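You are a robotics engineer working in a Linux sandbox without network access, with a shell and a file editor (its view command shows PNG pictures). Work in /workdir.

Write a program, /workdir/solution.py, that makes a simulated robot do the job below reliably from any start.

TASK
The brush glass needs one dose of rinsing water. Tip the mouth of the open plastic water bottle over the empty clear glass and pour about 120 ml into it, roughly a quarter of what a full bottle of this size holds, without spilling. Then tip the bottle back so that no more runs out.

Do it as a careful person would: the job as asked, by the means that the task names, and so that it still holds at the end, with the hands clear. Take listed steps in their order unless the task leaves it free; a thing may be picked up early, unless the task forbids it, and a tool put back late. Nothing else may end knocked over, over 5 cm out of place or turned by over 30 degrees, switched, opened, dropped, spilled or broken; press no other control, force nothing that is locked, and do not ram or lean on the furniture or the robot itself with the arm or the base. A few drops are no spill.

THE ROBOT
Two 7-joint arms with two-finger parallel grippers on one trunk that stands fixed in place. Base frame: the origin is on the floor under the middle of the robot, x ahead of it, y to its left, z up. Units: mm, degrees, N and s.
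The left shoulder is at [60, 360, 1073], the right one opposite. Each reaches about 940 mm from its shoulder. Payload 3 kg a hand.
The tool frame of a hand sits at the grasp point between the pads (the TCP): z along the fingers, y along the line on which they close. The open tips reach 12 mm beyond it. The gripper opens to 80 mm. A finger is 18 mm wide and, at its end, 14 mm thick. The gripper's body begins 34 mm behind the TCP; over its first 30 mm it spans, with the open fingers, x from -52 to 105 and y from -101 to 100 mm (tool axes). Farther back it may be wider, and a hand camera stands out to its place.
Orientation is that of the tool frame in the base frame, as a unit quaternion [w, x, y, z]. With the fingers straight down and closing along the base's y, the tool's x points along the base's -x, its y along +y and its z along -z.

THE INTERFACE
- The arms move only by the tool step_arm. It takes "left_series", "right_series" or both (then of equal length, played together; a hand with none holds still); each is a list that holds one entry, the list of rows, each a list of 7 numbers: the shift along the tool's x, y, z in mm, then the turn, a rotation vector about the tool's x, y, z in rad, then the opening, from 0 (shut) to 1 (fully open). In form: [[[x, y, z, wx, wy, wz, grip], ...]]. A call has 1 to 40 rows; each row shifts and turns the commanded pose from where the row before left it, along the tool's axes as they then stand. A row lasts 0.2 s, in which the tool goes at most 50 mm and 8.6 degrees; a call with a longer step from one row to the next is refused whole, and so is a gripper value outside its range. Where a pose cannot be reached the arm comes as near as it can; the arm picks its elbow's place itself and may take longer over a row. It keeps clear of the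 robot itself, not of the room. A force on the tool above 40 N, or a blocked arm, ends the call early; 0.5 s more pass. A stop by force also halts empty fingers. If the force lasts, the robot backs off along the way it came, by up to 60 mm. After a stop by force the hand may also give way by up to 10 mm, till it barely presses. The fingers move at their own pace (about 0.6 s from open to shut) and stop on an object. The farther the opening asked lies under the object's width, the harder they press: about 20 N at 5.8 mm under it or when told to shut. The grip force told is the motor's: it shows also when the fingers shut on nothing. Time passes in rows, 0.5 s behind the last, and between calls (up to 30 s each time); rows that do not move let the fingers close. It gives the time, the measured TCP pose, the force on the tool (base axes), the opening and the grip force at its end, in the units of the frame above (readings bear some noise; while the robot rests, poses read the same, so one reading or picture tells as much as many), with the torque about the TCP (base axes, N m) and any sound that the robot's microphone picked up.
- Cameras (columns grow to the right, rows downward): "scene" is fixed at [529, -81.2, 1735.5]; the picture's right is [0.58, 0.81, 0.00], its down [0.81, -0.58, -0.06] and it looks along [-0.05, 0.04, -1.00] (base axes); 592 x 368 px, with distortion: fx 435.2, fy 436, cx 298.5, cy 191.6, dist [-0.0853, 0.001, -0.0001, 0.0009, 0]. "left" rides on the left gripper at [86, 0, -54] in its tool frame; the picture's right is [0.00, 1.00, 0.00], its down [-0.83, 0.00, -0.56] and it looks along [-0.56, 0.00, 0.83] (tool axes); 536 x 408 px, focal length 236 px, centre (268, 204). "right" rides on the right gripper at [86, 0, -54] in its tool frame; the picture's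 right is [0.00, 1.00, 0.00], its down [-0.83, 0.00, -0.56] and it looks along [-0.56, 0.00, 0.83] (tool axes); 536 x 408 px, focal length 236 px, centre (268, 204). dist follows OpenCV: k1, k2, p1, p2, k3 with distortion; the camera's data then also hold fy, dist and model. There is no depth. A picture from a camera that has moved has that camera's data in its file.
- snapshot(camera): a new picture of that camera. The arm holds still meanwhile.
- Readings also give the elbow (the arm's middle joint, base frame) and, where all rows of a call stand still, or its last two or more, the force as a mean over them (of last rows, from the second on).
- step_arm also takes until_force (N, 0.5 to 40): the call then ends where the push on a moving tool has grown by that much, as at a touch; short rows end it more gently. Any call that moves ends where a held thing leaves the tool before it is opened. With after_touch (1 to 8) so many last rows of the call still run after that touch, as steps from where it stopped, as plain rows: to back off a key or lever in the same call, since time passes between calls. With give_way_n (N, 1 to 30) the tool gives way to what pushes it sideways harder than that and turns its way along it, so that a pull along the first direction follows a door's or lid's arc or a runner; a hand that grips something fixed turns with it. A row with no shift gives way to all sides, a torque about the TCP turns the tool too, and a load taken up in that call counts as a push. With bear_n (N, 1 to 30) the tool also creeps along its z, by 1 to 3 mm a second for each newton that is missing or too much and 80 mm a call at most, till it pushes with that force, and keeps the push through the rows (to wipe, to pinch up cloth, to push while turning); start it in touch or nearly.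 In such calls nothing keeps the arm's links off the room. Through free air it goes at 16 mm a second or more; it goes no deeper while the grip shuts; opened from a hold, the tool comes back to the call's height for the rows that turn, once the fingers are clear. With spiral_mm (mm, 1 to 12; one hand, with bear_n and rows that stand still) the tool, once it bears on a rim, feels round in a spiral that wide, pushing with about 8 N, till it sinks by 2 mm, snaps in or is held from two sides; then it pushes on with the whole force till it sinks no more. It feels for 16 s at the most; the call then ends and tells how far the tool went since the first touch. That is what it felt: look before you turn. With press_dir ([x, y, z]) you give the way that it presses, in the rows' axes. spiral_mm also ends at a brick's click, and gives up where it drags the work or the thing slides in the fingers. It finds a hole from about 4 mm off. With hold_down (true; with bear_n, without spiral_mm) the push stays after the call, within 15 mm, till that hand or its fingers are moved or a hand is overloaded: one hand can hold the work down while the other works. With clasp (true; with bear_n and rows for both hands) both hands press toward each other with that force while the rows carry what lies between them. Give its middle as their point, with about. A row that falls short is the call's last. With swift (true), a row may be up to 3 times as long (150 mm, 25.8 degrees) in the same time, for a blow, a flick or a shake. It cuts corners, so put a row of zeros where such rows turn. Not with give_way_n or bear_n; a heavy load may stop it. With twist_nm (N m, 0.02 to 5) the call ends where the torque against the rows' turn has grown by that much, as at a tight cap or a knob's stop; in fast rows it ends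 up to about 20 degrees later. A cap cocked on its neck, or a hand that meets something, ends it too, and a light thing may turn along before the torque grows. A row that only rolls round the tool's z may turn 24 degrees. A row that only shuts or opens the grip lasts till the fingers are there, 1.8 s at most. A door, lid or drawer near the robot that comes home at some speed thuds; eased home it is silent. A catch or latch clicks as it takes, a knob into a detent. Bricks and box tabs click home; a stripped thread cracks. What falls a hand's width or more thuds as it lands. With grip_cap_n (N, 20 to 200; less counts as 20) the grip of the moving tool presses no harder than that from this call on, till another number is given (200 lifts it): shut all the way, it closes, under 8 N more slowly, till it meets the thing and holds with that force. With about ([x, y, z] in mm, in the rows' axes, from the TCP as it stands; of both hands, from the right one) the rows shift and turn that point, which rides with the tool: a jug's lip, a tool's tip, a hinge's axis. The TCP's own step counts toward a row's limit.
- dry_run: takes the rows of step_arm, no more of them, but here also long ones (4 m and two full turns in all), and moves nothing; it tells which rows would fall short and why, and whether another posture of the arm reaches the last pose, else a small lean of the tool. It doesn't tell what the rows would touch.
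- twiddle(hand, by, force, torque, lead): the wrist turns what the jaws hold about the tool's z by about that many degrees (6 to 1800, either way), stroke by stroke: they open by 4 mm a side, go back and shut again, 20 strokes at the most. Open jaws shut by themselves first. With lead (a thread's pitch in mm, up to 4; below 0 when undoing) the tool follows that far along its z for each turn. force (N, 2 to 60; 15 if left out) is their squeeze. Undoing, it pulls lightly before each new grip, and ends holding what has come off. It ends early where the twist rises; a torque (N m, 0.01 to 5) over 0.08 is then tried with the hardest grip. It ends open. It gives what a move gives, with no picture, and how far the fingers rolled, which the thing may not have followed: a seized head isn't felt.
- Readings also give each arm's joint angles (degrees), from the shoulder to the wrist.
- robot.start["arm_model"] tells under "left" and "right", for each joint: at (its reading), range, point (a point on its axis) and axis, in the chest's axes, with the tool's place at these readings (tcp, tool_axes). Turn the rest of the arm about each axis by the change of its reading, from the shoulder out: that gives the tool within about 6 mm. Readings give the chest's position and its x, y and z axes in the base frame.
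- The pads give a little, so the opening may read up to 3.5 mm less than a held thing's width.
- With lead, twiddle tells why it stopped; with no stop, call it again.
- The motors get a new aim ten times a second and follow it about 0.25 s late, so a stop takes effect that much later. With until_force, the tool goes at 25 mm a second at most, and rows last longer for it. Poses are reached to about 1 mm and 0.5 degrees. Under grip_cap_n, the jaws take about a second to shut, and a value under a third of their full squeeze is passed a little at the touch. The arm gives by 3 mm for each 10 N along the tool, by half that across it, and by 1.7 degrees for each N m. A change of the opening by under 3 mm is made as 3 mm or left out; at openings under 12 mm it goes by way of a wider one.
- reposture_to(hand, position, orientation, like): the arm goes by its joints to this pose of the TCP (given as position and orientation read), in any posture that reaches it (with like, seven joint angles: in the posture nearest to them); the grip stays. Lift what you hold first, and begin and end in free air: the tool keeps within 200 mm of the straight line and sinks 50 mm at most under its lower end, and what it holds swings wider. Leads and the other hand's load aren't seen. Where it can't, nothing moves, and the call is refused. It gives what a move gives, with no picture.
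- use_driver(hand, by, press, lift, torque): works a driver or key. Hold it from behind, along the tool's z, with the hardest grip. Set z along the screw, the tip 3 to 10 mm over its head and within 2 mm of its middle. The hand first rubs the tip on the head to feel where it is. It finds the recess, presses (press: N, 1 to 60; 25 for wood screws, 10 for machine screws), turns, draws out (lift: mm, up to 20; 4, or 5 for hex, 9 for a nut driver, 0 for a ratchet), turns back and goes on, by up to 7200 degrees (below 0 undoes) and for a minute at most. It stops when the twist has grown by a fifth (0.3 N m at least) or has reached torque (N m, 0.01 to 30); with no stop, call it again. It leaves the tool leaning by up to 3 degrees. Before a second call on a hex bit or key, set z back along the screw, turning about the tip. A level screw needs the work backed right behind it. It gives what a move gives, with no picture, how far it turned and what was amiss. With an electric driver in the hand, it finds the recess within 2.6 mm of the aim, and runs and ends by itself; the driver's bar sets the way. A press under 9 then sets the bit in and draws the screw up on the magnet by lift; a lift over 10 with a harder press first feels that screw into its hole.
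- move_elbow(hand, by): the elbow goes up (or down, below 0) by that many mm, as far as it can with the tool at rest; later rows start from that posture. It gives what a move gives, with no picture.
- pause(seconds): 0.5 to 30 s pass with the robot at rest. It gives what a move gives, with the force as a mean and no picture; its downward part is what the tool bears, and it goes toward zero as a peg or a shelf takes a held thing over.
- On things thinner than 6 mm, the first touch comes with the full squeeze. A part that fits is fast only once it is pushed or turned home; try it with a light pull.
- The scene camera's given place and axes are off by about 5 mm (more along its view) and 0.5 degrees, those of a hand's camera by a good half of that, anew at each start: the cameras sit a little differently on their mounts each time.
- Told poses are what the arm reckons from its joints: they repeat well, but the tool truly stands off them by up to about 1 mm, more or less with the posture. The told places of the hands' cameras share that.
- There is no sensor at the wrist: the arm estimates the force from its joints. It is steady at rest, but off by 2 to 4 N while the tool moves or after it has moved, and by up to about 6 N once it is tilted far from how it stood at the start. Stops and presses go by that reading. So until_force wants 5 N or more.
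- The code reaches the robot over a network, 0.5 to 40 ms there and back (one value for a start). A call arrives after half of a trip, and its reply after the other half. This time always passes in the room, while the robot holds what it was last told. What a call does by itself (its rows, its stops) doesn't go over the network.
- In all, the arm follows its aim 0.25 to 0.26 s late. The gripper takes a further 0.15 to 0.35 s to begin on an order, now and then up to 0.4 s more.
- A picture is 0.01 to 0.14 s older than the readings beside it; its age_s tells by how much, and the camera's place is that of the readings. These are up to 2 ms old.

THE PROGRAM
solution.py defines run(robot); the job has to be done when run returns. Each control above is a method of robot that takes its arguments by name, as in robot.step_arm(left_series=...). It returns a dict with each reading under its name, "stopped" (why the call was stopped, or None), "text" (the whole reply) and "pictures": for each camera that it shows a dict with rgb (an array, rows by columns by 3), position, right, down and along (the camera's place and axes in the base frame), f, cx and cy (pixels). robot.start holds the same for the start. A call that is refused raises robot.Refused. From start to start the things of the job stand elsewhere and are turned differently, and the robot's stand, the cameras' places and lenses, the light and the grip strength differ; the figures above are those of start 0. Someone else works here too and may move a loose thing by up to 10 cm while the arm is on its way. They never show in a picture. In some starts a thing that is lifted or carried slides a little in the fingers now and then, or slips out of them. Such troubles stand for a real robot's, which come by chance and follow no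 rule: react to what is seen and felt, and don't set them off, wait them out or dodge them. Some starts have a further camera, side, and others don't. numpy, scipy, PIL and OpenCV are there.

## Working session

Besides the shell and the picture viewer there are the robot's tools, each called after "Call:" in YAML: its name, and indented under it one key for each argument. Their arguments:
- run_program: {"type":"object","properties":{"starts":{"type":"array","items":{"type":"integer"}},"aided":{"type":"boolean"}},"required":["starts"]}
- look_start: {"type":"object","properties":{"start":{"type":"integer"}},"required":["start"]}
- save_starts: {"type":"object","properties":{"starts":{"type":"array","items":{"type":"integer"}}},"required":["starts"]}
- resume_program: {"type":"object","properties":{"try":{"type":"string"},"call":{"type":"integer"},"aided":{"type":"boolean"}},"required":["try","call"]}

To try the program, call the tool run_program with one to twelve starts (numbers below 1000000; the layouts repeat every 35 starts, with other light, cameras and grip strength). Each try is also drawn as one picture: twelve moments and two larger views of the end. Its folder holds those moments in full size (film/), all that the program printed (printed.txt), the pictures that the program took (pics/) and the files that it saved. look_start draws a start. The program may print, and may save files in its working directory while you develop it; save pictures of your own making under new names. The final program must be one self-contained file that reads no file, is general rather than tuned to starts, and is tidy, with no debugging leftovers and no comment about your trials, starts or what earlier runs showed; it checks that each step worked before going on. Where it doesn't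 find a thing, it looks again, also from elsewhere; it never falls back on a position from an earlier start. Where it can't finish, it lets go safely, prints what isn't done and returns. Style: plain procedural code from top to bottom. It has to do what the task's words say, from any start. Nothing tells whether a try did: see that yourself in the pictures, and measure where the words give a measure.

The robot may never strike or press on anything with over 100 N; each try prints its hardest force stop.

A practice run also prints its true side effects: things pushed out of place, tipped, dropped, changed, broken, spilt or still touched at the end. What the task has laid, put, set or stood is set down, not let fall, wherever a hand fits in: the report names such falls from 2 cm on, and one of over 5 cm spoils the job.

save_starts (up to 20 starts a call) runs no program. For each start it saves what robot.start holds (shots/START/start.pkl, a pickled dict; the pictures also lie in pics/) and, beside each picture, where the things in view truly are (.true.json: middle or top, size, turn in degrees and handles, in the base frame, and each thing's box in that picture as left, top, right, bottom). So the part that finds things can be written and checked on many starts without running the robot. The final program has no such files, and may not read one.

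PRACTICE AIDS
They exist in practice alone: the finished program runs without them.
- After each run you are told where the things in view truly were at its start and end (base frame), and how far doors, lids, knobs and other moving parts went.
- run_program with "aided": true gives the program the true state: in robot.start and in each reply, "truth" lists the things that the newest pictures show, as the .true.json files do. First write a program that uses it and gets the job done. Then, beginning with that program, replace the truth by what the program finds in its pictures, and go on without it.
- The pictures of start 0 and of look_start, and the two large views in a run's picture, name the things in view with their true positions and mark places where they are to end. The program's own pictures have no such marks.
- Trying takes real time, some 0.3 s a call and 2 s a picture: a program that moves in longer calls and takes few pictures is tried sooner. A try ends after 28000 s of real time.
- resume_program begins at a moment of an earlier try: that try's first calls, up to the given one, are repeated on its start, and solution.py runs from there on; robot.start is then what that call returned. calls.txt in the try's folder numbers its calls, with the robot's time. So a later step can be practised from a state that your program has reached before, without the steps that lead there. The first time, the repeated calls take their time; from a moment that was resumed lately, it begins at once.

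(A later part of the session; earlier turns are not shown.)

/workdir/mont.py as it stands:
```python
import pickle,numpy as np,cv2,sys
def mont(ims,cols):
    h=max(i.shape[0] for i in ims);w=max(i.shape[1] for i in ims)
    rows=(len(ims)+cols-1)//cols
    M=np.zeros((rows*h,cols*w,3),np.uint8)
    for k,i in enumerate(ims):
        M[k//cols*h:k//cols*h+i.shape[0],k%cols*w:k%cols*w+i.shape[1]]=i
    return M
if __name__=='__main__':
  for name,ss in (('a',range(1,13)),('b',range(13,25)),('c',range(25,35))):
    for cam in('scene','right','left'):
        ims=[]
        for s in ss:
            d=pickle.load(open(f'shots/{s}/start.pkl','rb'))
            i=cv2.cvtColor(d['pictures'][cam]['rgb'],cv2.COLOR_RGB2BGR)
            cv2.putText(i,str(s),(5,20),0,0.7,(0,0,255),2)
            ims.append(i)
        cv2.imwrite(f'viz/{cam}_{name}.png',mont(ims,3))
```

Call:
run_program:
  starts: [3,6,7,8,9,11,13,17,22,26,29,32]
  aided: true

```text
start 3: the program ran to its end; ended at 72 s after 63 calls; force stops 0; side effects: none; picture: runs/006_start3/film.png
truly, at the start (base frame, mm): water bottle middle [808.0, -13.0, 866.0], turned -48.0 degrees; brush glass middle [816.0, -209.0, 806.0], turned 1.0 degrees; lid middle [559.0, 134.0, 766.0], turned -45.0 degrees; shavings tray middle [637.0, 423.0, 783.0], turned -45.0 degrees; sharpener crank middle [575.0, 486.0, 811.0], turned to 0.0 degrees (shut 0.0, open 360.0)
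truly, at the end (base frame, mm): water bottle middle [808.0, -13.0, 866.0], turned -50.0 degrees; brush glass middle [816.0, -209.0, 806.0], turned 1.0 degrees; lid middle [559.0, 134.0, 766.0], turned -45.0 degrees
truly, parts that move: sharpener crank turns from 0 (shut) to 360 (open) degrees: 0 at the start, 0 to 0 on the way, 0 at the end; eraser case lid turns from 0 (shut) to 120 (open) degrees: -0 at the start, -0 to -0 on the way, -0 at the end; plain ear cup turns from 0 (shut) to 95 (open) degrees: 0 at the start, 0 to 0 on the way, 0 at the end; keyed ear cup turns from 0 (shut) to 95 (open) degrees: 0 at the start, 0 to 0 on the way, 0 at the end

start 6: the program ran to its end; ended at 78 s after 63 calls; force stops 0; side effects: none; picture: runs/006_start6/film.png
truly, at the start (base frame, mm): water bottle middle [590.0, 252.0, 866.0], turned 123.0 degrees; brush glass middle [865.0, -190.0, 806.0], turned 75.0 degrees; lid middle [559.0, 134.0, 766.0], turned -45.0 degrees; sharpener crank middle [575.0, 486.0, 811.0], turned to 0.0 degrees (shut 0.0, open 360.0); shavings tray middle [637.0, 423.0, 783.0], turned -45.0 degrees
truly, at the end (base frame, mm): water bottle middle [590.0, 253.0, 866.0], turned 124.0 degrees; brush glass middle [865.0, -190.0, 806.0], turned 75.0 degrees
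truly, parts that move: sharpener crank turns from 0 (shut) to 360 (open) degrees: 0 at the start, 0 to 0 on the way, 0 at the end; eraser case lid turns from 0 (shut) to 120 (open) degrees: -0 at the start, -0 to -0 on the way, -0 at the end; plain ear cup turns from 0 (shut) to 95 (open) degrees: 0 at the start, 0 to 0 on the way, 0 at the end

start 7: the program ran to its end; ended at 68 s after 61 calls; force stops 0; side effects: none; picture: runs/006_start7/film.png
truly, at the start (base frame, mm): water bottle middle [563.0, 34.0, 866.0], turned 148.0 degrees; brush glass middle [707.0, 4.0, 806.0], turned 134.0 degrees; lid middle [559.0, 134.0, 766.0], turned -45.0 degrees; shavings tray middle [637.0, 423.0, 783.0], turned -45.0 degrees; sharpener crank middle [575.0, 486.0, 811.0], turned to 0.0 degrees (shut 0.0, open 360.0); sponge middle [785.0, 502.0, 776.0]
truly, at the end (base frame, mm): water bottle middle [563.0, 34.0, 866.0], turned 147.0 degrees; brush glass middle [707.0, 4.0, 806.0], turned 134.0 degrees; lid middle [559.0, 134.0, 766.0], turned -45.0 degrees; shavings tray middle [637.0, 423.0, 783.0], turned -45.0 degrees
truly, parts that move: sharpener crank turns from 0 (shut) to 360 (open) degrees: 0 at the start, 0 to 0 on the way, 0 at the end

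start 8: the program ran to its end; ended at 73 s after 63 calls; force stops 0; side effects: none; picture: runs/006_start8/film.png
truly, at the start (base frame, mm): water bottle middle [646.0, 248.0, 866.0], turned 135.0 degrees; brush glass middle [849.0, 27.0, 806.0], turned 14.0 degrees; sharpener crank middle [610.0, 522.0, 811.0], turned to 0.0 degrees (shut 0.0, open 360.0); shavings tray middle [672.0, 459.0, 783.0], turned -45.0 degrees; lid middle [594.0, 170.0, 766.0], turned -45.0 degrees
truly, at the end (base frame, mm): water bottle middle [646.0, 248.0, 866.0], turned 135.0 degrees; brush glass middle [849.0, 27.0, 806.0], turned 14.0 degrees; lid middle [594.0, 170.0, 766.0], turned -45.0 degrees; eraser case lid middle [1108.0, 161.0, 787.0], turned to -0.0 degrees (shut 0.0, open 120.0); eraser case middle [1110.0, 163.0, 773.0], turned -45.0 degrees; folding headphones middle [1242.0, -84.0, 784.0], turned -45.0 degrees
truly, parts that move: sharpener crank turns from 0 (shut) to 360 (open) degrees: 0 at the start, 0 to 0 on the way, 0 at the end; eraser case lid turns from 0 (shut) to 120 (open) degrees: -0 at the start, -0 to -0 on the way, -0 at the end

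start 9: the program ran to its end; ended at 72 s after 63 calls; force stops 0; side effects: none; picture: runs/006_start9/film.png
truly, at the start (base frame, mm): water bottle middle [614.0, 174.0, 866.0], turned 38.0 degrees; brush glass middle [684.0, -49.0, 806.0], turned 21.0 degrees; sharpener crank middle [575.0, 486.0, 811.0], turned to 0.0 degrees (shut 0.0, open 360.0); lid middle [559.0, 134.0, 766.0], turned -45.0 degrees; shavings tray middle [637.0, 423.0, 783.0], turned -45.0 degrees
truly, at the end (base frame, mm): water bottle middle [614.0, 174.0, 866.0], turned 39.0 degrees; brush glass middle [684.0, -49.0, 806.0], turned 21.0 degrees; lid middle [559.0, 134.0, 766.0], turned -45.0 degrees
truly, parts that move: sharpener crank turns from 0 (shut) to 360 (open) degrees: 0 at the start, 0 to 0 on the way, 0 at the end

start 11: the program ran to its end; ended at 70 s after 61 calls; force stops 0; side effects: none; picture: runs/006_start11/film.png
truly, at the start (base frame, mm): water bottle middle [730.0, 4.0, 866.0], turned 133.0 degrees; brush glass middle [909.0, -15.0, 806.0], turned 123.0 degrees; lid middle [594.0, 170.0, 766.0], turned -45.0 degrees; shavings tray middle [672.0, 459.0, 783.0], turned -45.0 degrees; sharpener crank middle [610.0, 521.0, 811.0], turned to 0.0 degrees (shut 0.0, open 360.0)
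truly, at the end (base frame, mm): water bottle middle [731.0, 3.0, 866.0], turned 133.0 degrees; brush glass middle [909.0, -15.0, 806.0], turned 123.0 degrees; lid middle [594.0, 170.0, 766.0], turned -45.0 degrees; eraser case lid middle [1108.0, 161.0, 787.0], turned to -0.0 degrees (shut 0.0, open 120.0)
truly, parts that move: sharpener crank turns from 0 (shut) to 360 (open) degrees: 0 at the start, 0 to 0 on the way, 0 at the end; eraser case lid turns from 0 (shut) to 120 (open) degrees: -0 at the start, -0 to -0 on the way, -0 at the end; plain ear cup turns from 0 (shut) to 95 (open) degrees: 0 at the start, 0 to 0 on the way, 0 at the end
slid 60.9 [-114.    0.    4.] [-120.4    1.2    4.3] 59.0

start 13: the program ran to its end; ended at 78 s after 63 calls; force stops 0; side effects: none; picture: runs/006_start13/film.png
truly, at the start (base frame, mm): water bottle middle [699.0, 53.0, 866.0], turned -90.0 degrees; brush glass middle [918.0, -225.0, 806.0], turned -112.0 degrees; lid middle [559.0, 64.0, 766.0], turned -45.0 degrees
truly, at the end (base frame, mm): water bottle middle [700.0, 53.0, 866.0], turned -99.0 degrees; brush glass middle [918.0, -225.0, 806.0], turned -112.0 degrees; plain ear cup middle [1189.0, -227.0, 801.0], turned to 0.0 degrees (shut 0.0, open 95.0); folding headphones middle [1206.0, -190.0, 784.0], turned -45.0 degrees; eraser case lid middle [1073.0, 55.0, 787.0], turned to -0.0 degrees (shut 0.0, open 120.0); eraser case middle [1075.0, 57.0, 773.0], turned -45.0 degrees
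truly, parts that move: sharpener crank turns from 0 (shut) to 360 (open) degrees: 0 at the start, 0 to 0 on the way, 0 at the end; eraser case lid turns from 0 (shut) to 120 (open) degrees: -0 at the start, -0 to -0 on the way, -0 at the end; plain ear cup turns from 0 (shut) to 95 (open) degrees: 0 at the start, 0 to 0 on the way, 0 at the end; keyed ear cup turns from 0 (shut) to 95 (open) degrees: 0 at the start, 0 to 0 on the way, 0 at the end
slid 20.4 [-114.    0.    4.] [-133.1    0.1    3.8] 60.8

start 17: the program ran to its end; ended at 76 s after 63 calls; force stops 0; side effects: none; picture: runs/006_start17/film.png
truly, at the start (base frame, mm): water bottle middle [670.0, -91.0, 866.0], turned 91.0 degrees; brush glass middle [934.0, -190.0, 806.0], turned 6.0 degrees; lid middle [559.0, 134.0, 766.0], turned -45.0 degrees
truly, at the end (base frame, mm): water bottle middle [669.0, -91.0, 866.0], turned 91.0 degrees; brush glass middle [934.0, -190.0, 806.0], turned 6.0 degrees; plain ear cup middle [1189.0, -156.0, 801.0], turned to 0.0 degrees (shut 0.0, open 95.0); folding headphones middle [1206.0, -120.0, 784.0], turned -45.0 degrees; eraser case lid middle [1073.0, 126.0, 787.0], turned to -0.0 degrees (shut 0.0, open 120.0); eraser case middle [1075.0, 127.0, 773.0], turned -45.0 degrees
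truly, parts that move: eraser case lid turns from 0 (shut) to 120 (open) degrees: -0 at the start, -0 to -0 on the way, -0 at the end; plain ear cup turns from 0 (shut) to 95 (open) degrees: 0 at the start, 0 to 0 on the way, 0 at the end; keyed ear cup turns from 0 (shut) to 95 (open) degrees: 0 at the start, 0 to 0 on the way, 0 at the end

start 22: the program ran to its end; ended at 81 s after 63 calls; force stops 0; side effects: none; picture: runs/006_start22/film.png
truly, at the start (base frame, mm): water bottle middle [412.0, 202.0, 866.0], turned 34.0 degrees; brush glass middle [811.0, -231.0, 806.0], turned 58.0 degrees; lid middle [523.0, 170.0, 766.0], turned -45.0 degrees; shavings tray middle [602.0, 459.0, 783.0], turned -45.0 degrees; sharpener crank middle [539.0, 521.0, 811.0], turned to 0.0 degrees (shut 0.0, open 360.0)
truly, at the end (base frame, mm): water bottle middle [413.0, 201.0, 866.0], turned 34.0 degrees; brush glass middle [811.0, -231.0, 806.0], turned 58.0 degrees
truly, parts that move: sharpener crank turns from 0 (shut) to 360 (open) degrees: 0 at the start, 0 to 0 on the way, 0 at the end; eraser case lid turns from 0 (shut) to 120 (open) degrees: -0 at the start, -0 to -0 on the way, -0 at the end; plain ear cup turns from 0 (shut) to 95 (open) degrees: 0 at the start, 0 to 0 on the way, 0 at the end

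start 26: the program ran to its end; ended at 72 s after 63 calls; force stops 0; side effects: none; picture: runs/006_start26/film.png
truly, at the start (base frame, mm): water bottle middle [375.0, 96.0, 866.0], turned 56.0 degrees; brush glass middle [583.0, -95.0, 806.0], turned -102.0 degrees; sharpener crank middle [504.0, 486.0, 811.0], turned to 0.0 degrees (shut 0.0, open 360.0); shavings tray middle [566.0, 423.0, 783.0], turned -45.0 degrees; lid middle [488.0, 135.0, 766.0], turned -45.0 degrees
truly, at the end (base frame, mm): water bottle middle [375.0, 95.0, 866.0], turned 56.0 degrees; brush glass middle [583.0, -95.0, 806.0], turned -102.0 degrees; lid middle [488.0, 135.0, 766.0], turned -45.0 degrees
truly, parts that move: sharpener crank turns from 0 (shut) to 360 (open) degrees: 0 at the start, 0 to 0 on the way, 0 at the end

start 29: the program ran to its end; ended at 79 s after 63 calls; force stops 0; side effects: none; picture: runs/006_start29/film.png
truly, at the start (base frame, mm): water bottle middle [504.0, -5.0, 866.0], turned 96.0 degrees; brush glass middle [903.0, -306.0, 806.0], turned -154.0 degrees; lid middle [559.0, 64.0, 766.0], turned -45.0 degrees; shavings tray middle [637.0, 353.0, 783.0], turned -45.0 degrees; sharpener crank middle [575.0, 415.0, 811.0], turned to 0.0 degrees (shut 0.0, open 360.0)
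truly, at the end (base frame, mm): water bottle middle [503.0, -5.0, 866.0], turned 95.0 degrees; brush glass middle [903.0, -306.0, 806.0], turned -154.0 degrees; eraser case lid middle [1073.0, 55.0, 787.0], turned to -0.0 degrees (shut 0.0, open 120.0); plain ear cup middle [1189.0, -227.0, 801.0], turned to 0.0 degrees (shut 0.0, open 95.0)
truly, parts that move: sharpener crank turns from 0 (shut) to 360 (open) degrees: 0 at the start, 0 to 0 on the way, 0 at the end; eraser case lid turns from 0 (shut) to 120 (open) degrees: -0 at the start, -0 to -0 on the way, -0 at the end; plain ear cup turns from 0 (shut) to 95 (open) degrees: 0 at the start, 0 to 0 on the way, 0 at the end; keyed ear cup turns from 0 (shut) to 95 (open) degrees: 0 at the start, 0 to 0 on the way, 0 at the end

start 32: the program ran to its end; ended at 73 s after 61 calls; force stops 0; side effects: none; picture: runs/006_start32/film.png
truly, at the start (base frame, mm): water bottle middle [777.0, -70.0, 866.0], turned -147.0 degrees; brush glass middle [865.0, -6.0, 806.0], turned -27.0 degrees; lid middle [559.0, 134.0, 766.0], turned -45.0 degrees; shavings tray middle [637.0, 423.0, 783.0], turned -45.0 degrees; sharpener crank middle [575.0, 486.0, 811.0], turned to 0.0 degrees (shut 0.0, open 360.0)
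truly, at the end (base frame, mm): water bottle middle [778.0, -71.0, 866.0], turned -143.0 degrees; brush glass middle [865.0, -6.0, 806.0], turned -27.0 degrees
truly, parts that move: sharpener crank turns from 0 (shut) to 360 (open) degrees: 0 at the start, 0 to 0 on the way, 0 at the end; eraser case lid turns from 0 (shut) to 120 (open) degrees: -0 at the start, -0 to -0 on the way, -0 at the end; plain ear cup turns from 0 (shut) to 95 (open) degrees: 0 at the start, 0 to 0 on the way, 0 at the end
slid 29.0 [-114.    0.    4.] [-120.1    0.4    3. ] 59.0
```

```bash
cd /workdir && ls && cat src/a_head.py src/b_geom.py
```

```text
crops.py
feat0.py
kin.py
lib0.py
mont.py
pics
runs
shots
show.py
showlog.py
solution.py
src
start0
summ.py
t_mount.py
t_plan.py
t_plan2.py
vis0.py
viz
"""Pour one dose of water from the open bottle into the brush glass.

The right hand takes the bottle from the side and tips it over the glass. The
tilt is worked out from the bottle's shape and its fill; the left hand's camera
watches the level in the glass and corrects it. Lengths are in mm, angles in
degrees and volumes in ml, all in the base frame unless noted.
"""
import cv2
import numpy as np
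from scipy.spatial import cKDTree
from scipy.spatial.transform import Rotation

DOSE = 120.0
TABLE_Z = 760.0
UP = np.array([0.0, 0.0, 1.0])

# Shapes, as (height, radius) from the foot up.
BOTTLE_OUTSIDE = np.array([(0, 29), (6, 32), (128, 32), (142, 30), (190, 14), (213, 13)], float)
BOTTLE_INSIDE = np.array([(1, 28), (6, 31.4), (128, 31.4), (142, 29.4), (190, 13), (195, 11), (213, 11)])
BOTTLE_HEIGHT, MOUTH_RADIUS = 213.0, 11.0
RING_HEIGHT, RING_RADIUS = 200.0, 16.3
GLASS_OUTSIDE = np.array([(0, 34.0), (90, 39.0)])
GLASS_INSIDE = np.array([(9, 31.5), (90, 36.5)])
GLASS_HEIGHT, GLASS_RADIUS = 92.0, 40.0

GRIP_HEIGHTS = 114.0, 122.0     # of the TCP over the bottle's foot; the higher one passes over the glass
GRIP_SHORT = 4.0        # the TCP stays this far before the bottle's axis, which keeps the palm off it
GRIP_FORCE = 40.0
FAR_BACK, NEAR_BACK, LOOK_HEIGHT = 140.0, 55.0, 165.0
SAFE_Z = TABLE_Z + 320.0
OVER_TILT = 66.0
ENOUGH_ROOM = 10.0

# The hand camera in the tool frame: its place, and its right, down and along axes as columns.
CAMERA_PLACE = np.array([86.0, 0.0, -54.0])
CAMERA_AXES = np.array([[0, 1, 0], [-0.8275, 0, -0.5615], [-0.5615, 0, 0.8275]]).T

# Boxes round the hand in the tool frame: fingers, body, connector, camera and wrist.
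HAND_BOXES = [((-11, -62, -34), (11, 62, 12)), ((-21, -102, -105), (21, 102, -34)), ((-32, -45, -105), (32, 45, -34)),
              ((-53, -22, -86), (0, 22, -46)), ((30, -18, -100), (108, 18, -34)),
              ((-50, -50, -270), (50, 50, -105)), ((-35, -88, -145), (35, 0, -105))]
HAND_POINTS = np.vstack([np.stack(np.meshgrid(*[np.linspace(a, b, int((b - a) / 22) + 2)
                                                for a, b in zip(*box)]), -1).reshape(-1, 3)
                         for box in HAND_BOXES])


class Unfinished(Exception):
    """The job can't go on; the text says what isn't done."""


# ---------------------------------------------------------------- geometry

def heading(angle):
    return np.array([np.cos(np.radians(angle)), np.sin(np.radians(angle)), 0.0])


def bearing(vector):
    return np.degrees(np.arctan2(vector[1], vector[0]))


def turn(axis, angle):
    cross = np.array([[0, -axis[2], axis[1]], [axis[2], 0, -axis[0]], [-axis[1], axis[0], 0]])
    return np.eye(3) + np.sin(np.radians(angle)) * cross + (1 - np.cos(np.radians(angle))) * cross @ cross


def rotation_vector(matrix):
    return Rotation.from_matrix(matrix).as_rotvec()


def on_table(xy, height=0.0):
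    return np.array([xy[0], xy[1], TABLE_Z + height])


def level_hand(yaw):
    """Tool axes with level fingers that point along yaw, the camera on top."""
    return np.column_stack([UP, heading(yaw - 90), heading(yaw)])


def camera_pose(place, target, roll):
    """Tool pose that puts the camera at place, aimed at target; roll 0 has it under the hand, 90 on its left."""
    along = (target - place) / np.linalg.norm(target - place)
    right = turn(along, roll) @ heading(bearing(along) + 90)
    axes = np.column_stack([right, np.cross(along, right), along]) @ CAMERA_AXES.T
    axes = Rotation.from_matrix(axes).as_matrix()
    return place - axes @ CAMERA_PLACE, axes


def between(poses, stride, swing):
    """Poses along straight lines through the given ones, at most stride mm and swing degrees apart."""
    steps = []
    for (p0, r0), (p1, r1) in zip(poses, poses[1:]):
        twist = rotation_vector(r0.T @ r1)
        count = int(max(np.linalg.norm(p1 - p0) / stride, np.degrees(np.linalg.norm(twist)) / swing)) + 1
        for part in np.arange(1, count + 1) / count:
            steps.append((p0 + (p1 - p0) * part, r0 @ Rotation.from_rotvec(twist * part).as_matrix()))
    return steps


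def bottle_volume(level):
    """What the upright bottle holds when filled to level."""
    heights = np.linspace(BOTTLE_INSIDE[0, 0], level, 200)
    return np.pi * np.mean(np.interp(heights, *BOTTLE_INSIDE.T) ** 2) * (level - heights[0]) / 1000


def glass_volume(level):
    heights = np.linspace(GLASS_INSIDE[0, 0], level, 50)
    return np.pi * np.mean(np.interp(heights, *GLASS_INSIDE.T) ** 2) * (level - heights[0]) / 1000


def tilt_that_keeps(volume):
    """The tilt at which the bottle keeps just this volume under its lip."""
    tilts = np.arange(30.0, 101.0)
    heights = np.arange(BOTTLE_INSIDE[0, 0] + 0.5, BOTTLE_HEIGHT)
    radii = np.interp(heights, *BOTTLE_INSIDE.T)
    shore = MOUTH_RADIUS - (BOTTLE_HEIGHT - heights) / np.tan(np.radians(tilts))[:, None]
    angle = np.arccos(np.clip(shore / radii, -1, 1))
    kept = (radii ** 2 * (angle - np.sin(angle) * np.cos(angle))).sum(1) / 1000
    return float(np.interp(volume, kept[::-1], tilts[::-1]))


# ---------------------------------------------------------------- planning

def arm_at(arm, angles):
    """TCP, tool axes, and each joint's point and axis at these joint angles."""
    rot, shift, points, axes = np.eye(3), np.zeros(3), [], []
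    for point, axis, change in zip(arm["point"], arm["axis"], angles - arm["at"]):
        points.append(rot @ point + shift)
        axes.append(rot @ axis)
        step = turn(axis, change)
        shift = shift + rot @ (point - step @ point)
        rot = rot @ step
    return rot @ arm["tcp"] + shift, rot @ arm["tool_axes"].T, np.array(points), np.array(axes)


def solve_arm(arm, pose, angles):
    """Joint angles near the given ones that reach pose, or None."""
    for _ in range(40):
        tcp, rot, points, axes = arm_at(arm, angles)
        error = np.r_[(pose[0] - tcp) / 300, rotation_vector(pose[1] @ rot.T)]
        if np.linalg.norm(error) < 2e-3:
            return angles
        jacobian = np.vstack([np.cross(axes, tcp - points).T / 300, axes.T])
        change = np.degrees(jacobian.T @ np.linalg.solve(jacobian @ jacobian.T + 1e-3 * np.eye(6), error))
        angles = np.clip(angles + change * min(1, 25 / np.abs(change).max()), *arm["range"].T)
    return None


def joint_room(arm, poses, angles):
    """Least distance of a joint from its stop, or of the elbow from stretched, along the poses."""
    room = np.inf
    for pose in poses:
        angles = solve_arm(arm, pose, angles)
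        if angles is None:
            return -np.inf
        room = min(room, (angles - arm["range"][:, 0]).min(), (arm["range"][:, 1] - angles).min(), angles[3] - 30)
    return room


def placed(points, poses):
    """Where points that ride with the tool are at each of these poses."""
    return np.vstack([points @ rot.T + tcp for tcp, rot in poses])


def clearance(points, poses, glass):
    """Least distance of points that ride with the tool from the glass and the table."""
    points = placed(points, poses)
    aside = np.linalg.norm(points[:, :2] - glass, axis=1) - GLASS_RADIUS
    heights = points[:, 2] - TABLE_Z
    return min(np.maximum(aside, heights - GLASS_HEIGHT).min(), heights.min())


def bottle_points(foot):
    """The held bottle's surface in the tool frame, with its foot at this point of that frame."""
    heights, angles = np.meshgrid(np.linspace(0, BOTTLE_HEIGHT, 15), np.radians(np.arange(0, 360, 30)))
    radii = np.interp(heights, *BOTTLE_OUTSIDE.T)
    return foot + np.stack([heights, radii * np.cos(angles), radii * np.sin(angles)], -1).reshape(-1, 3)


def approach_poses(bottle, yaw, height):
    """From high over the table down to the grip: over, far look, before the descent, near look, grip."""
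    stations = ((FAR_BACK, SAFE_Z - TABLE_Z), (FAR_BACK, LOOK_HEIGHT), (NEAR_BACK, LOOK_HEIGHT),
                (NEAR_BACK, height), (0, height))
    return [(on_table(bottle, z) - heading(yaw) * (GRIP_SHORT + back), level_hand(yaw)) for back, z in stations]


def pour_pose(glass, pour, foot, tilt):
    """Tool pose with the bottle tipped by tilt toward pour["toward"].

    The bottle first leans over beside the glass, so that the hand swings down clear of it.
    From OVER_TILT on, its lip is over the glass, as low as the hand's room over the table allows.
    """
    forward, inward = heading(pour["toward"]), heading(pour["toward"] + 90)
    rot = turn(inward, tilt) @ level_hand(pour["toward"] + 90)
    neck = BOTTLE_HEIGHT + foot[0]
    lean = np.radians(max(tilt, OVER_TILT))
    behind = neck * np.sin(lean) + MOUTH_RADIUS * np.cos(lean) + np.interp(tilt, [45, OVER_TILT], [50, 8])
    lip_above = neck * np.cos(lean) - MOUTH_RADIUS * np.sin(lean)
    tcp = on_table(glass, GLASS_HEIGHT + 26 - lip_above) - forward * behind - inward * 4 - rot @ [0, foot[1], foot[2]]
    lowest = (np.vstack([HAND_POINTS, bottle_points(foot)]) @ rot[2]).min()
    tcp[2] = max(tcp[2], TABLE_Z + np.interp(tilt, [0, 45, OVER_TILT], [pour["lift"], 20, 14]) - lowest)
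    return tcp, rot


def carry_poses(start, glass, pour, foot):
    """From the lifted pose start to upright beside the glass, by way of a point farther behind it."""
    tcp, rot = pour_pose(glass, pour, foot, 0)
    return [start, (tcp - heading(pour["toward"]) * pour["detour"], rot), (tcp, rot)]


def plan_pour(arm, angles, grip, glass, foot):
    """The way to the glass and the direction of the pour that leave enough room, and that room."""
    points = np.vstack([HAND_POINTS, bottle_points(foot)])
    outward = bearing(glass - arm["point"][0, :2])
    best = None, -np.inf
    for lift, detour in ((24, 0), (24, 60), (44, 0), (44, 60)):
        for offset in (48, 55, 62, 70, 78):
            pour = {"toward": outward - offset, "lift": lift, "detour": detour}
            way = between(carry_poses((grip[0] + UP * lift, grip[1]), glass, pour, foot), 30, 10)
            way += [pour_pose(glass, pour, foot, tilt) for tilt in range(8, 89, 10)]
            room = clearance(points, way, glass)
            if room > best[1]:
                room = min(room, joint_room(arm, way[::-2][::-1], angles))
            if room > best[1]:
                best = pour, room
            if room >= ENOUGH_ROOM:
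                return best
    return best


def plan_grip(arm, bottle, glass):
    """The fingers' yaw and height, and the arm's posture over the bottle, that leave room for the whole job."""
    outward = bearing(bottle - arm["point"][0, :2])
    choices = []
    for height in GRIP_HEIGHTS:
        for offset in (30, 40, 20, 50, 10, 60, 0, 75, -10):
            way = approach_poses(bottle, outward + offset, height)
            gap = clearance(HAND_POINTS, between(way, 25, 10), glass)
            for swivel in (35, 20, 55, 75) if gap > 3 else ():
                seed = np.array([outward - swivel, 35 + swivel / 2, swivel, 100, 125, 50, 0])
                angles = solve_arm(arm, way[-1], seed)
                if angles is not None and angles[4] > 0:
                    room = min(joint_room(arm, way[::-1], angles), gap, 20) - 0.01 * len(choices)
                    choices.append((room, {"yaw": outward + offset, "height": height}, way, angles))
    best = None, 3
    for room, grip, way, angles in sorted(choices, key=lambda choice: -choice[0])[:10]:
        if room <= best[1] or best[1] >= ENOUGH_ROOM:
            break
        room = min(room, plan_pour(arm, angles, way[-1], glass, np.array([-grip["height"], 0, GRIP_SHORT]))[1])
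        if room > best[1]:
            for pose in way[::-1]:
                angles = solve_arm(arm, pose, angles)
            best = dict(grip, posture=angles), room
    return best[0]


def plan_watch(arm, angles, glass, pour, foot):
    """Poses of the left hand, high and low, from which its camera sees the glass past the bottle, and its posture."""
    points = np.vstack([HAND_POINTS, bottle_points(foot)])
    busy = cKDTree(placed(points, [pour_pose(glass, pour, foot, tilt) for tilt in range(0, 91, 15)]))
    views = [(distance, aside) for distance in range(300, 640, 40) for aside in (44, 36, 28, 20)]
    for distance, aside in sorted(views, key=lambda view: view[0] - 10 * view[1]):
        stand = on_table(glass) - heading(pour["toward"] - aside) * distance
        for roll in (0, 45, 80):
            low = camera_pose(stand + UP * (45 + 0.58 * distance), on_table(glass, 70), roll)
            high = camera_pose(stand + UP * 420, on_table(glass, 160), roll)
            high = high[0] + UP * max(0, SAFE_Z - placed(HAND_POINTS, [high])[:, 2].min()), high[1]
            hand = placed(HAND_POINTS, [low])
            if hand[:, 2].min() < TABLE_Z + 100 or busy.query(hand)[0].min() < 55:
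                continue
            posture = solve_arm(arm, high, angles)
            if posture is not None and joint_room(arm, between([high, low], 80, 20), posture) > 6:
                return {"high": high, "low": low, "posture": posture}
    return None
```

```bash
cd /workdir && cat src/d_move.py src/x_collect.py showlog.py vis0.py t_plan.py; ls runs
```

```text
# ---------------------------------------------------------------- moving

def read_arm(start, hand):
    arm = {name: np.array(value, float) for name, value in start["arm_model"][hand].items()}
    arm["point"] += start["chest position"]
    arm["tcp"] += start["chest position"]
    arm["axis"] /= np.linalg.norm(arm["axis"], axis=1)[:, None]
    return arm


def tool_pose(job, hand):
    w, x, y, z = job["reply"][hand + "_orientation"]
    return np.array(job["reply"][hand + "_position"], float), Rotation.from_quat([x, y, z, w]).as_matrix()


def joint_angles(job, hand):
    return np.array(job["reply"][hand + "_joint angles"], float)


def miss(job, hand, pose):
    """How far the hand is from pose, in mm; a degree counts as 2 mm."""
    tcp, rot = tool_pose(job, hand)
    return max(np.linalg.norm(tcp - pose[0]), 2 * np.degrees(np.linalg.norm(rotation_vector(rot.T @ pose[1]))))


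def play(job, hand, steps, **options):
    """Run one row for each pose. True if the hand ends at the last one."""
    rows, (tcp, rot) = [], job["aim"][hand]
    for next_tcp, next_rot in steps:
        rows.append(np.r_[rot.T @ (next_tcp - tcp), rotation_vector(rot.T @ next_rot), job["opening"][hand]].tolist())
        tcp, rot = next_tcp, next_rot
    for first in range(0, len(rows), 40):
        job["reply"] = job["robot"].step_arm(**{hand + "_series": [rows[first:first + 40]]}, **options)
        if job["reply"]["stopped"]:
            break
    arrived = not job["reply"]["stopped"] and miss(job, hand, steps[-1]) < 4
    job["aim"][hand] = steps[-1] if arrived else tool_pose(job, hand)
    return arrived


def move(job, hand, poses, stride=40, swing=7, **options):
    """Go in straight lines through the poses. True if the hand ends at the last one."""
    return play(job, hand, between([job["aim"][hand]] + poses, stride, swing), **options)


def reposture(job, hand, pose, posture):
    """Go by the joints to a pose in free air, in the posture nearest to the given one."""
    x, y, z, w = Rotation.from_matrix(pose[1]).as_quat().tolist()
    try:
        job["reply"] = job["robot"].reposture_to(hand=hand, position=pose[0].tolist(), orientation=[w, x, y, z],
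                                                 like=posture.tolist())
    except job["robot"].Refused:
        return False
    job["aim"][hand] = tool_pose(job, hand)
    return miss(job, hand, pose) < 10


def set_fingers(job, opening):
    job["opening"]["right"] = opening
    play(job, "right", [job["aim"]["right"]] * 2, grip_cap_n=GRIP_FORCE)


def wait(job, seconds):
    job["reply"] = job["robot"].pause(seconds=seconds)


import pickle
def run(robot):
    np.set_printoptions(suppress=True,precision=1,linewidth=170)
    job={'robot':robot,'reply':robot.start,'opening':{'left':1.0,'right':1.0}}
    job['aim']={h:tool_pose(job,h) for h in('left','right')}
    arms={h:read_arm(robot.start,h) for h in('left','right')}
    LOG=[];T={};out=open('log.txt','w')
    def upd(r):
        for t in r.get('truth') or []:T[t['name']]=t
    upd(robot.start)
    def note(tag,ok=None):
        r=job['reply'];upd(r);b=T.get('water bottle',{});g=T.get('brush glass',{})
        tcp,rot=tool_pose(job,'right')
        print(tag,ok,r['clock'],r['stopped'],r['right_joint angles'],r['right_finger_gap'],r['right_grip_force'],r['right_ft_force'],'B',b.get('centre'),b.get('tilt'),'inhand',rot.T@(np.array(b.get('centre',[0,0,0]))-tcp),'G',g.get('centre'),file=out,flush=True)
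        if ok is False:print('NOT OK',tag,r['stopped'])
    def snap(tag,cam):
        r=robot.snapshot(camera=cam);upd(r);p=dict(r['pictures'][cam])
        LOG.append(dict(tag=tag,cam=cam,pic=p,truth={k:dict(v) for k,v in T.items() if k in('water bottle','brush glass','lid')},pose={h:tool_pose(job,h) for h in('left','right')},clock=job['reply']['clock']))
        note('snap '+tag+' '+cam)
    xy=lambda n:np.array(T[n]['centre'][:2],float)
    try:
        D=np.diag([-1.,1,-1])
        park=camera_pose(np.array([450,360,1270.]),np.array([720,20,760.]),0)
        note('park',move(job,'left',[park]))
        note('survey',move(job,'right',[camera_pose(np.array([500,-260,1230.]),np.array([720,-20,760.]),0)]))
        for c in('left','right','scene'):snap('survey',c)
        for attempt in range(3):
            B,G=xy('water bottle'),xy('brush glass')
            P=plan_grip(arms['right'],B,G);way=approach_poses(B,P['yaw'],P['height'])
            note('over',reposture(job,'right',way[0],P['posture']));snap('over','right')
            if np.linalg.norm(xy('water bottle')-B)>3:
                print('moved early',B,xy('water bottle'));continue
            note('far',move(job,'right',[way[1]]));snap('far','right')
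            if np.linalg.norm(xy('water bottle')-B)>3 or np.linalg.norm(xy('brush glass')-G)>3:
                print('moved',B,xy('water bottle'),G,xy('brush glass'));move(job,'right',[way[0]]);continue
            note('near',move(job,'right',way[2:4],30));snap('near','right')
            if np.linalg.norm(xy('water bottle')-B)>3:
                print('moved late',B,xy('water bottle'));move(job,'right',way[2::-1]);continue
            break
        note('in',move(job,'right',[way[4]],15))
        set_fingers(job,0.0);note('grip');snap('gripped','right')
        foot=np.array([-P['height'],0,GRIP_SHORT])
        snap('park','left');G=xy('brush glass')
        pour,room=plan_pour(arms['right'],joint_angles(job,'right'),way[4],G,foot)
        W=plan_watch(arms['left'],joint_angles(job,'left'),G,pour,foot)
        note('high',reposture(job,'left',W['high'],W['posture']));snap('high','left')
        lifted=(way[4][0]+UP*pour['lift'],way[4][1])
        note('lift',move(job,'right',[lifted],10));snap('lifted','right')
        def regauge():
            tcp,rot=tool_pose(job,'right');f=rot.T@(np.array(T['water bottle']['centre'])-tcp)[...]-[106,0,0]
            if abs(f[0]-foot[0])>3:print('slid',job['reply']['clock'],foot,f,job['reply']['right_finger_gap']);foot[0]=f[0]
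        regauge();lifted=(way[4][0]+UP*(pour['lift']-foot[0]-P['height']),way[4][1]);move(job,'right',[lifted],10)
        carry=carry_poses(lifted,G,pour,foot)
        note('carry',move(job,'right',carry[1:],25,5));snap('beside','right');regauge();snap('high2','left')
        note('low',move(job,'left',[W['low']]));snap('low','left')
        if np.linalg.norm(xy('brush glass')-G)>3:
            print('glass moved',G,xy('brush glass'));G=xy('brush glass');move(job,'right',[pour_pose(G,pour,foot,0)],20)
        tip=lambda a,b,s:play(job,'right',[pour_pose(G,pour,foot,t) for t in np.linspace(a,b,int(abs(b-a)/s)+2)[1:]])
        note('tip',tip(0,66,3));snap('t66','left');snap('t66','right');regauge()
        note('tip',tip(66,73,1));last=73
        for t in(79,81,83):
            note('tip',tip(last,t,0.3));last=t
            snap('t%d a'%t,'left');wait(job,1.5);snap('t%d b'%t,'left')
            if t>80:wait(job,3);snap('t%d c'%t,'left')
        snap('t83','right');regauge()
        note('back',tip(83,66,2));snap('back66','left');note('back',tip(66,0,4));snap('back0','right')
        note('high',move(job,'left',[W['high']]))
        note('return',move(job,'right',carry[1::-1],25,5));snap('returned','right');regauge()
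        note('down',not move(job,'right',[(way[4][0]-UP*5,way[4][1])],4,until_force=5));print(job['reply']['text'][:200],file=out)
        set_fingers(job,1.0);note('open')
        note('out',move(job,'right',[way[3]],15));snap('after near','right')
        note('out',move(job,'right',way[2:0:-1],30));snap('after far','right')
        move(job,'right',[way[0]])
        o=bearing(G-arms['right']['point'][0,:2])+35
        gw=approach_poses(G,o,150)
        move(job,'right',[gw[0]]);p=gw[1][0].copy();p[2]=TABLE_Z+125
        if np.linalg.norm(B-G)>190:
            move(job,'right',[(p,gw[1][1])]);snap('glass close','right')
    finally:
        pickle.dump(LOG,open('log.pkl','wb'))
import sys,glob,pickle,cv2,numpy as np
from mont import mont
def logs(pat):
    for f in sorted(glob.glob(f'runs/{pat}/log.pkl')):yield f.split('/')[1],pickle.load(open(f,'rb'))
if __name__=='__main__':
    pat=sys.argv[1];tags=[t.split(':') for t in sys.argv[2].split(',')];cols=int(sys.argv[3]);k=float(sys.argv[4]) if len(sys.argv)>4 else 1
    ims=[]
    for name,L in logs(pat):
        for tag,cam in tags:
            e=[x for x in L if x['tag']==tag and x['cam'][0]==cam]
            i=np.clip(e[-1]['pic']['rgb'][...,::-1]*1.25,0,255).astype(np.uint8) if e else np.zeros((408,536,3),np.uint8)
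            i=cv2.resize(i,None,fx=k,fy=k,interpolation=cv2.INTER_AREA)
            cv2.putText(i,name[4:]+' '+tag,(5,15),0,0.5,(0,0,255),1);ims.append(i)
    cv2.imwrite('viz/s.png',mont(ims,cols))
import numpy as np,cv2,json
def load(f):
    p=json.load(open(f.replace('.png','.json')));p={k:(np.array(v) if isinstance(v,list) else v) for k,v in p.items()}
    p['rgb']=cv2.imread(f)[...,::-1].copy();return p
def proj(p,X):
    d=X-p['position'];z=np.maximum(d@p['along'],1);x=d@p['right']/z;y=d@p['down']/z
    if 'dist' in p:
        k1,k2,p1,p2,k3=p['dist'];r=np.minimum(x*x+y*y,2);s=1+k1*r+k2*r*r
        x,y=x*s+2*p1*x*y+p2*(r+2*x*x),y*s+p1*(r+2*y*y)+2*p2*x*y
    return np.stack([p['f']*x+p['cx']-.5,p.get('fy',p['f'])*y+p['cy']-.5],-1)
def rect(p,c,h0,h1,w=50,k=4):
    v=np.r_[c[:2]-p['position'][:2],0];D=np.linalg.norm(v);v/=D;s=np.array([v[1],-v[0],0])
    a,h=np.meshgrid(np.arange(-w,w,1/k),np.arange(h1,h0,-1/k))
    X=np.r_[c[:2],760]+a[...,None]*s+h[...,None]*[0,0,1]
    uv=proj(p,X).astype(np.float32);im=cv2.remap(p['rgb'],uv[...,0],uv[...,1],cv2.INTER_CUBIC)[...,::-1].copy()
    im=np.clip(im*1.4,0,255).astype(np.uint8)
    for hh in range(int(np.ceil(h0/10))*10,int(h1),10):
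        y=int((h1-hh)*k);cv2.line(im,(0,y),(12,y),(255,255,0),1);cv2.putText(im,str(hh),(14,y+4),0,.4,(255,255,0),1)
    for aa in range(-40,41,10):cv2.line(im,(int((aa+w)*k),0),(int((aa+w)*k),10),(255,255,0),1)
    cv2.putText(im,'D%.0f h%.0f'%(D,p['position'][2]-760),(60,25),0,.5,(0,0,255),1)
    return im
import pickle,json,glob,time,sys
exec(open('src/a_head.py').read()+open('src/b_geom.py').read())
def arm_of(d,h):
    arm={k:np.array(v,float) for k,v in d['arm_model'][h].items()};arm['point']+=d['chest position'];arm['tcp']+=d['chest position'];arm['axis']/=np.linalg.norm(arm['axis'],axis=1)[:,None];return arm
def truth(s):
    T={}
    for f in glob.glob(f'shots/{s}/pics/*.true.json'):
        for t in json.load(open(f))['things']:T[t['name']]=np.array(t['centre'][:2])
    return T['water bottle'],T['brush glass']
if __name__=='__main__':
  np.set_printoptions(suppress=True,precision=0,linewidth=170)
  for s in range(35):
    d=pickle.load(open(f'shots/{s}/start.pkl','rb'));a=arm_of(d,'right');l=arm_of(d,'left');B,G=truth(s)
    t=time.time();P=plan_grip(a,B,G);t=time.time()-t
    if P is None:print(s,None);continue
    way=approach_poses(B,P['yaw'],P['height']);q=P['posture'];r1=joint_room(a,way,q)
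    for p in way:q=solve_arm(a,p,q)
    foot=np.array([-P['height'],0,4.]);qg=q;pour,r2=plan_pour(a,q,way[-1],G,foot)
    W=plan_watch(l,l['at'],G,pour,foot)
    if W is None:print('nowatch');continue
    ql=solve_arm(l,W['low'],W['posture']);c=W['low'][0]+W['low'][1]@CAMERA_PLACE
    print(s,'%.1fs yaw %.0f h %.0f gap %.0f room %.0f %.0f'%(t,P['yaw'],P['height'],clearance(HAND_POINTS,between(way,20,10),G),r1,r2),[round(x) for x in pour.values()],'watch',round(np.linalg.norm(c[:2]-G)),round(bearing(G-c[:2])-pour['toward']),ql)
003_start1
004_start14
005_start0
005_start15
005_start2
005_start4
006_start11
006_start13
006_start17
006_start22
006_start26
006_start29
006_start3
006_start32
006_start6
006_start7
006_start8
006_start9
```

```bash
cd /workdir && python3 showlog.py '006_start[13]*' survey:l,survey:r,over:r,far:r 4 0.75
```

```text
(no output)
```

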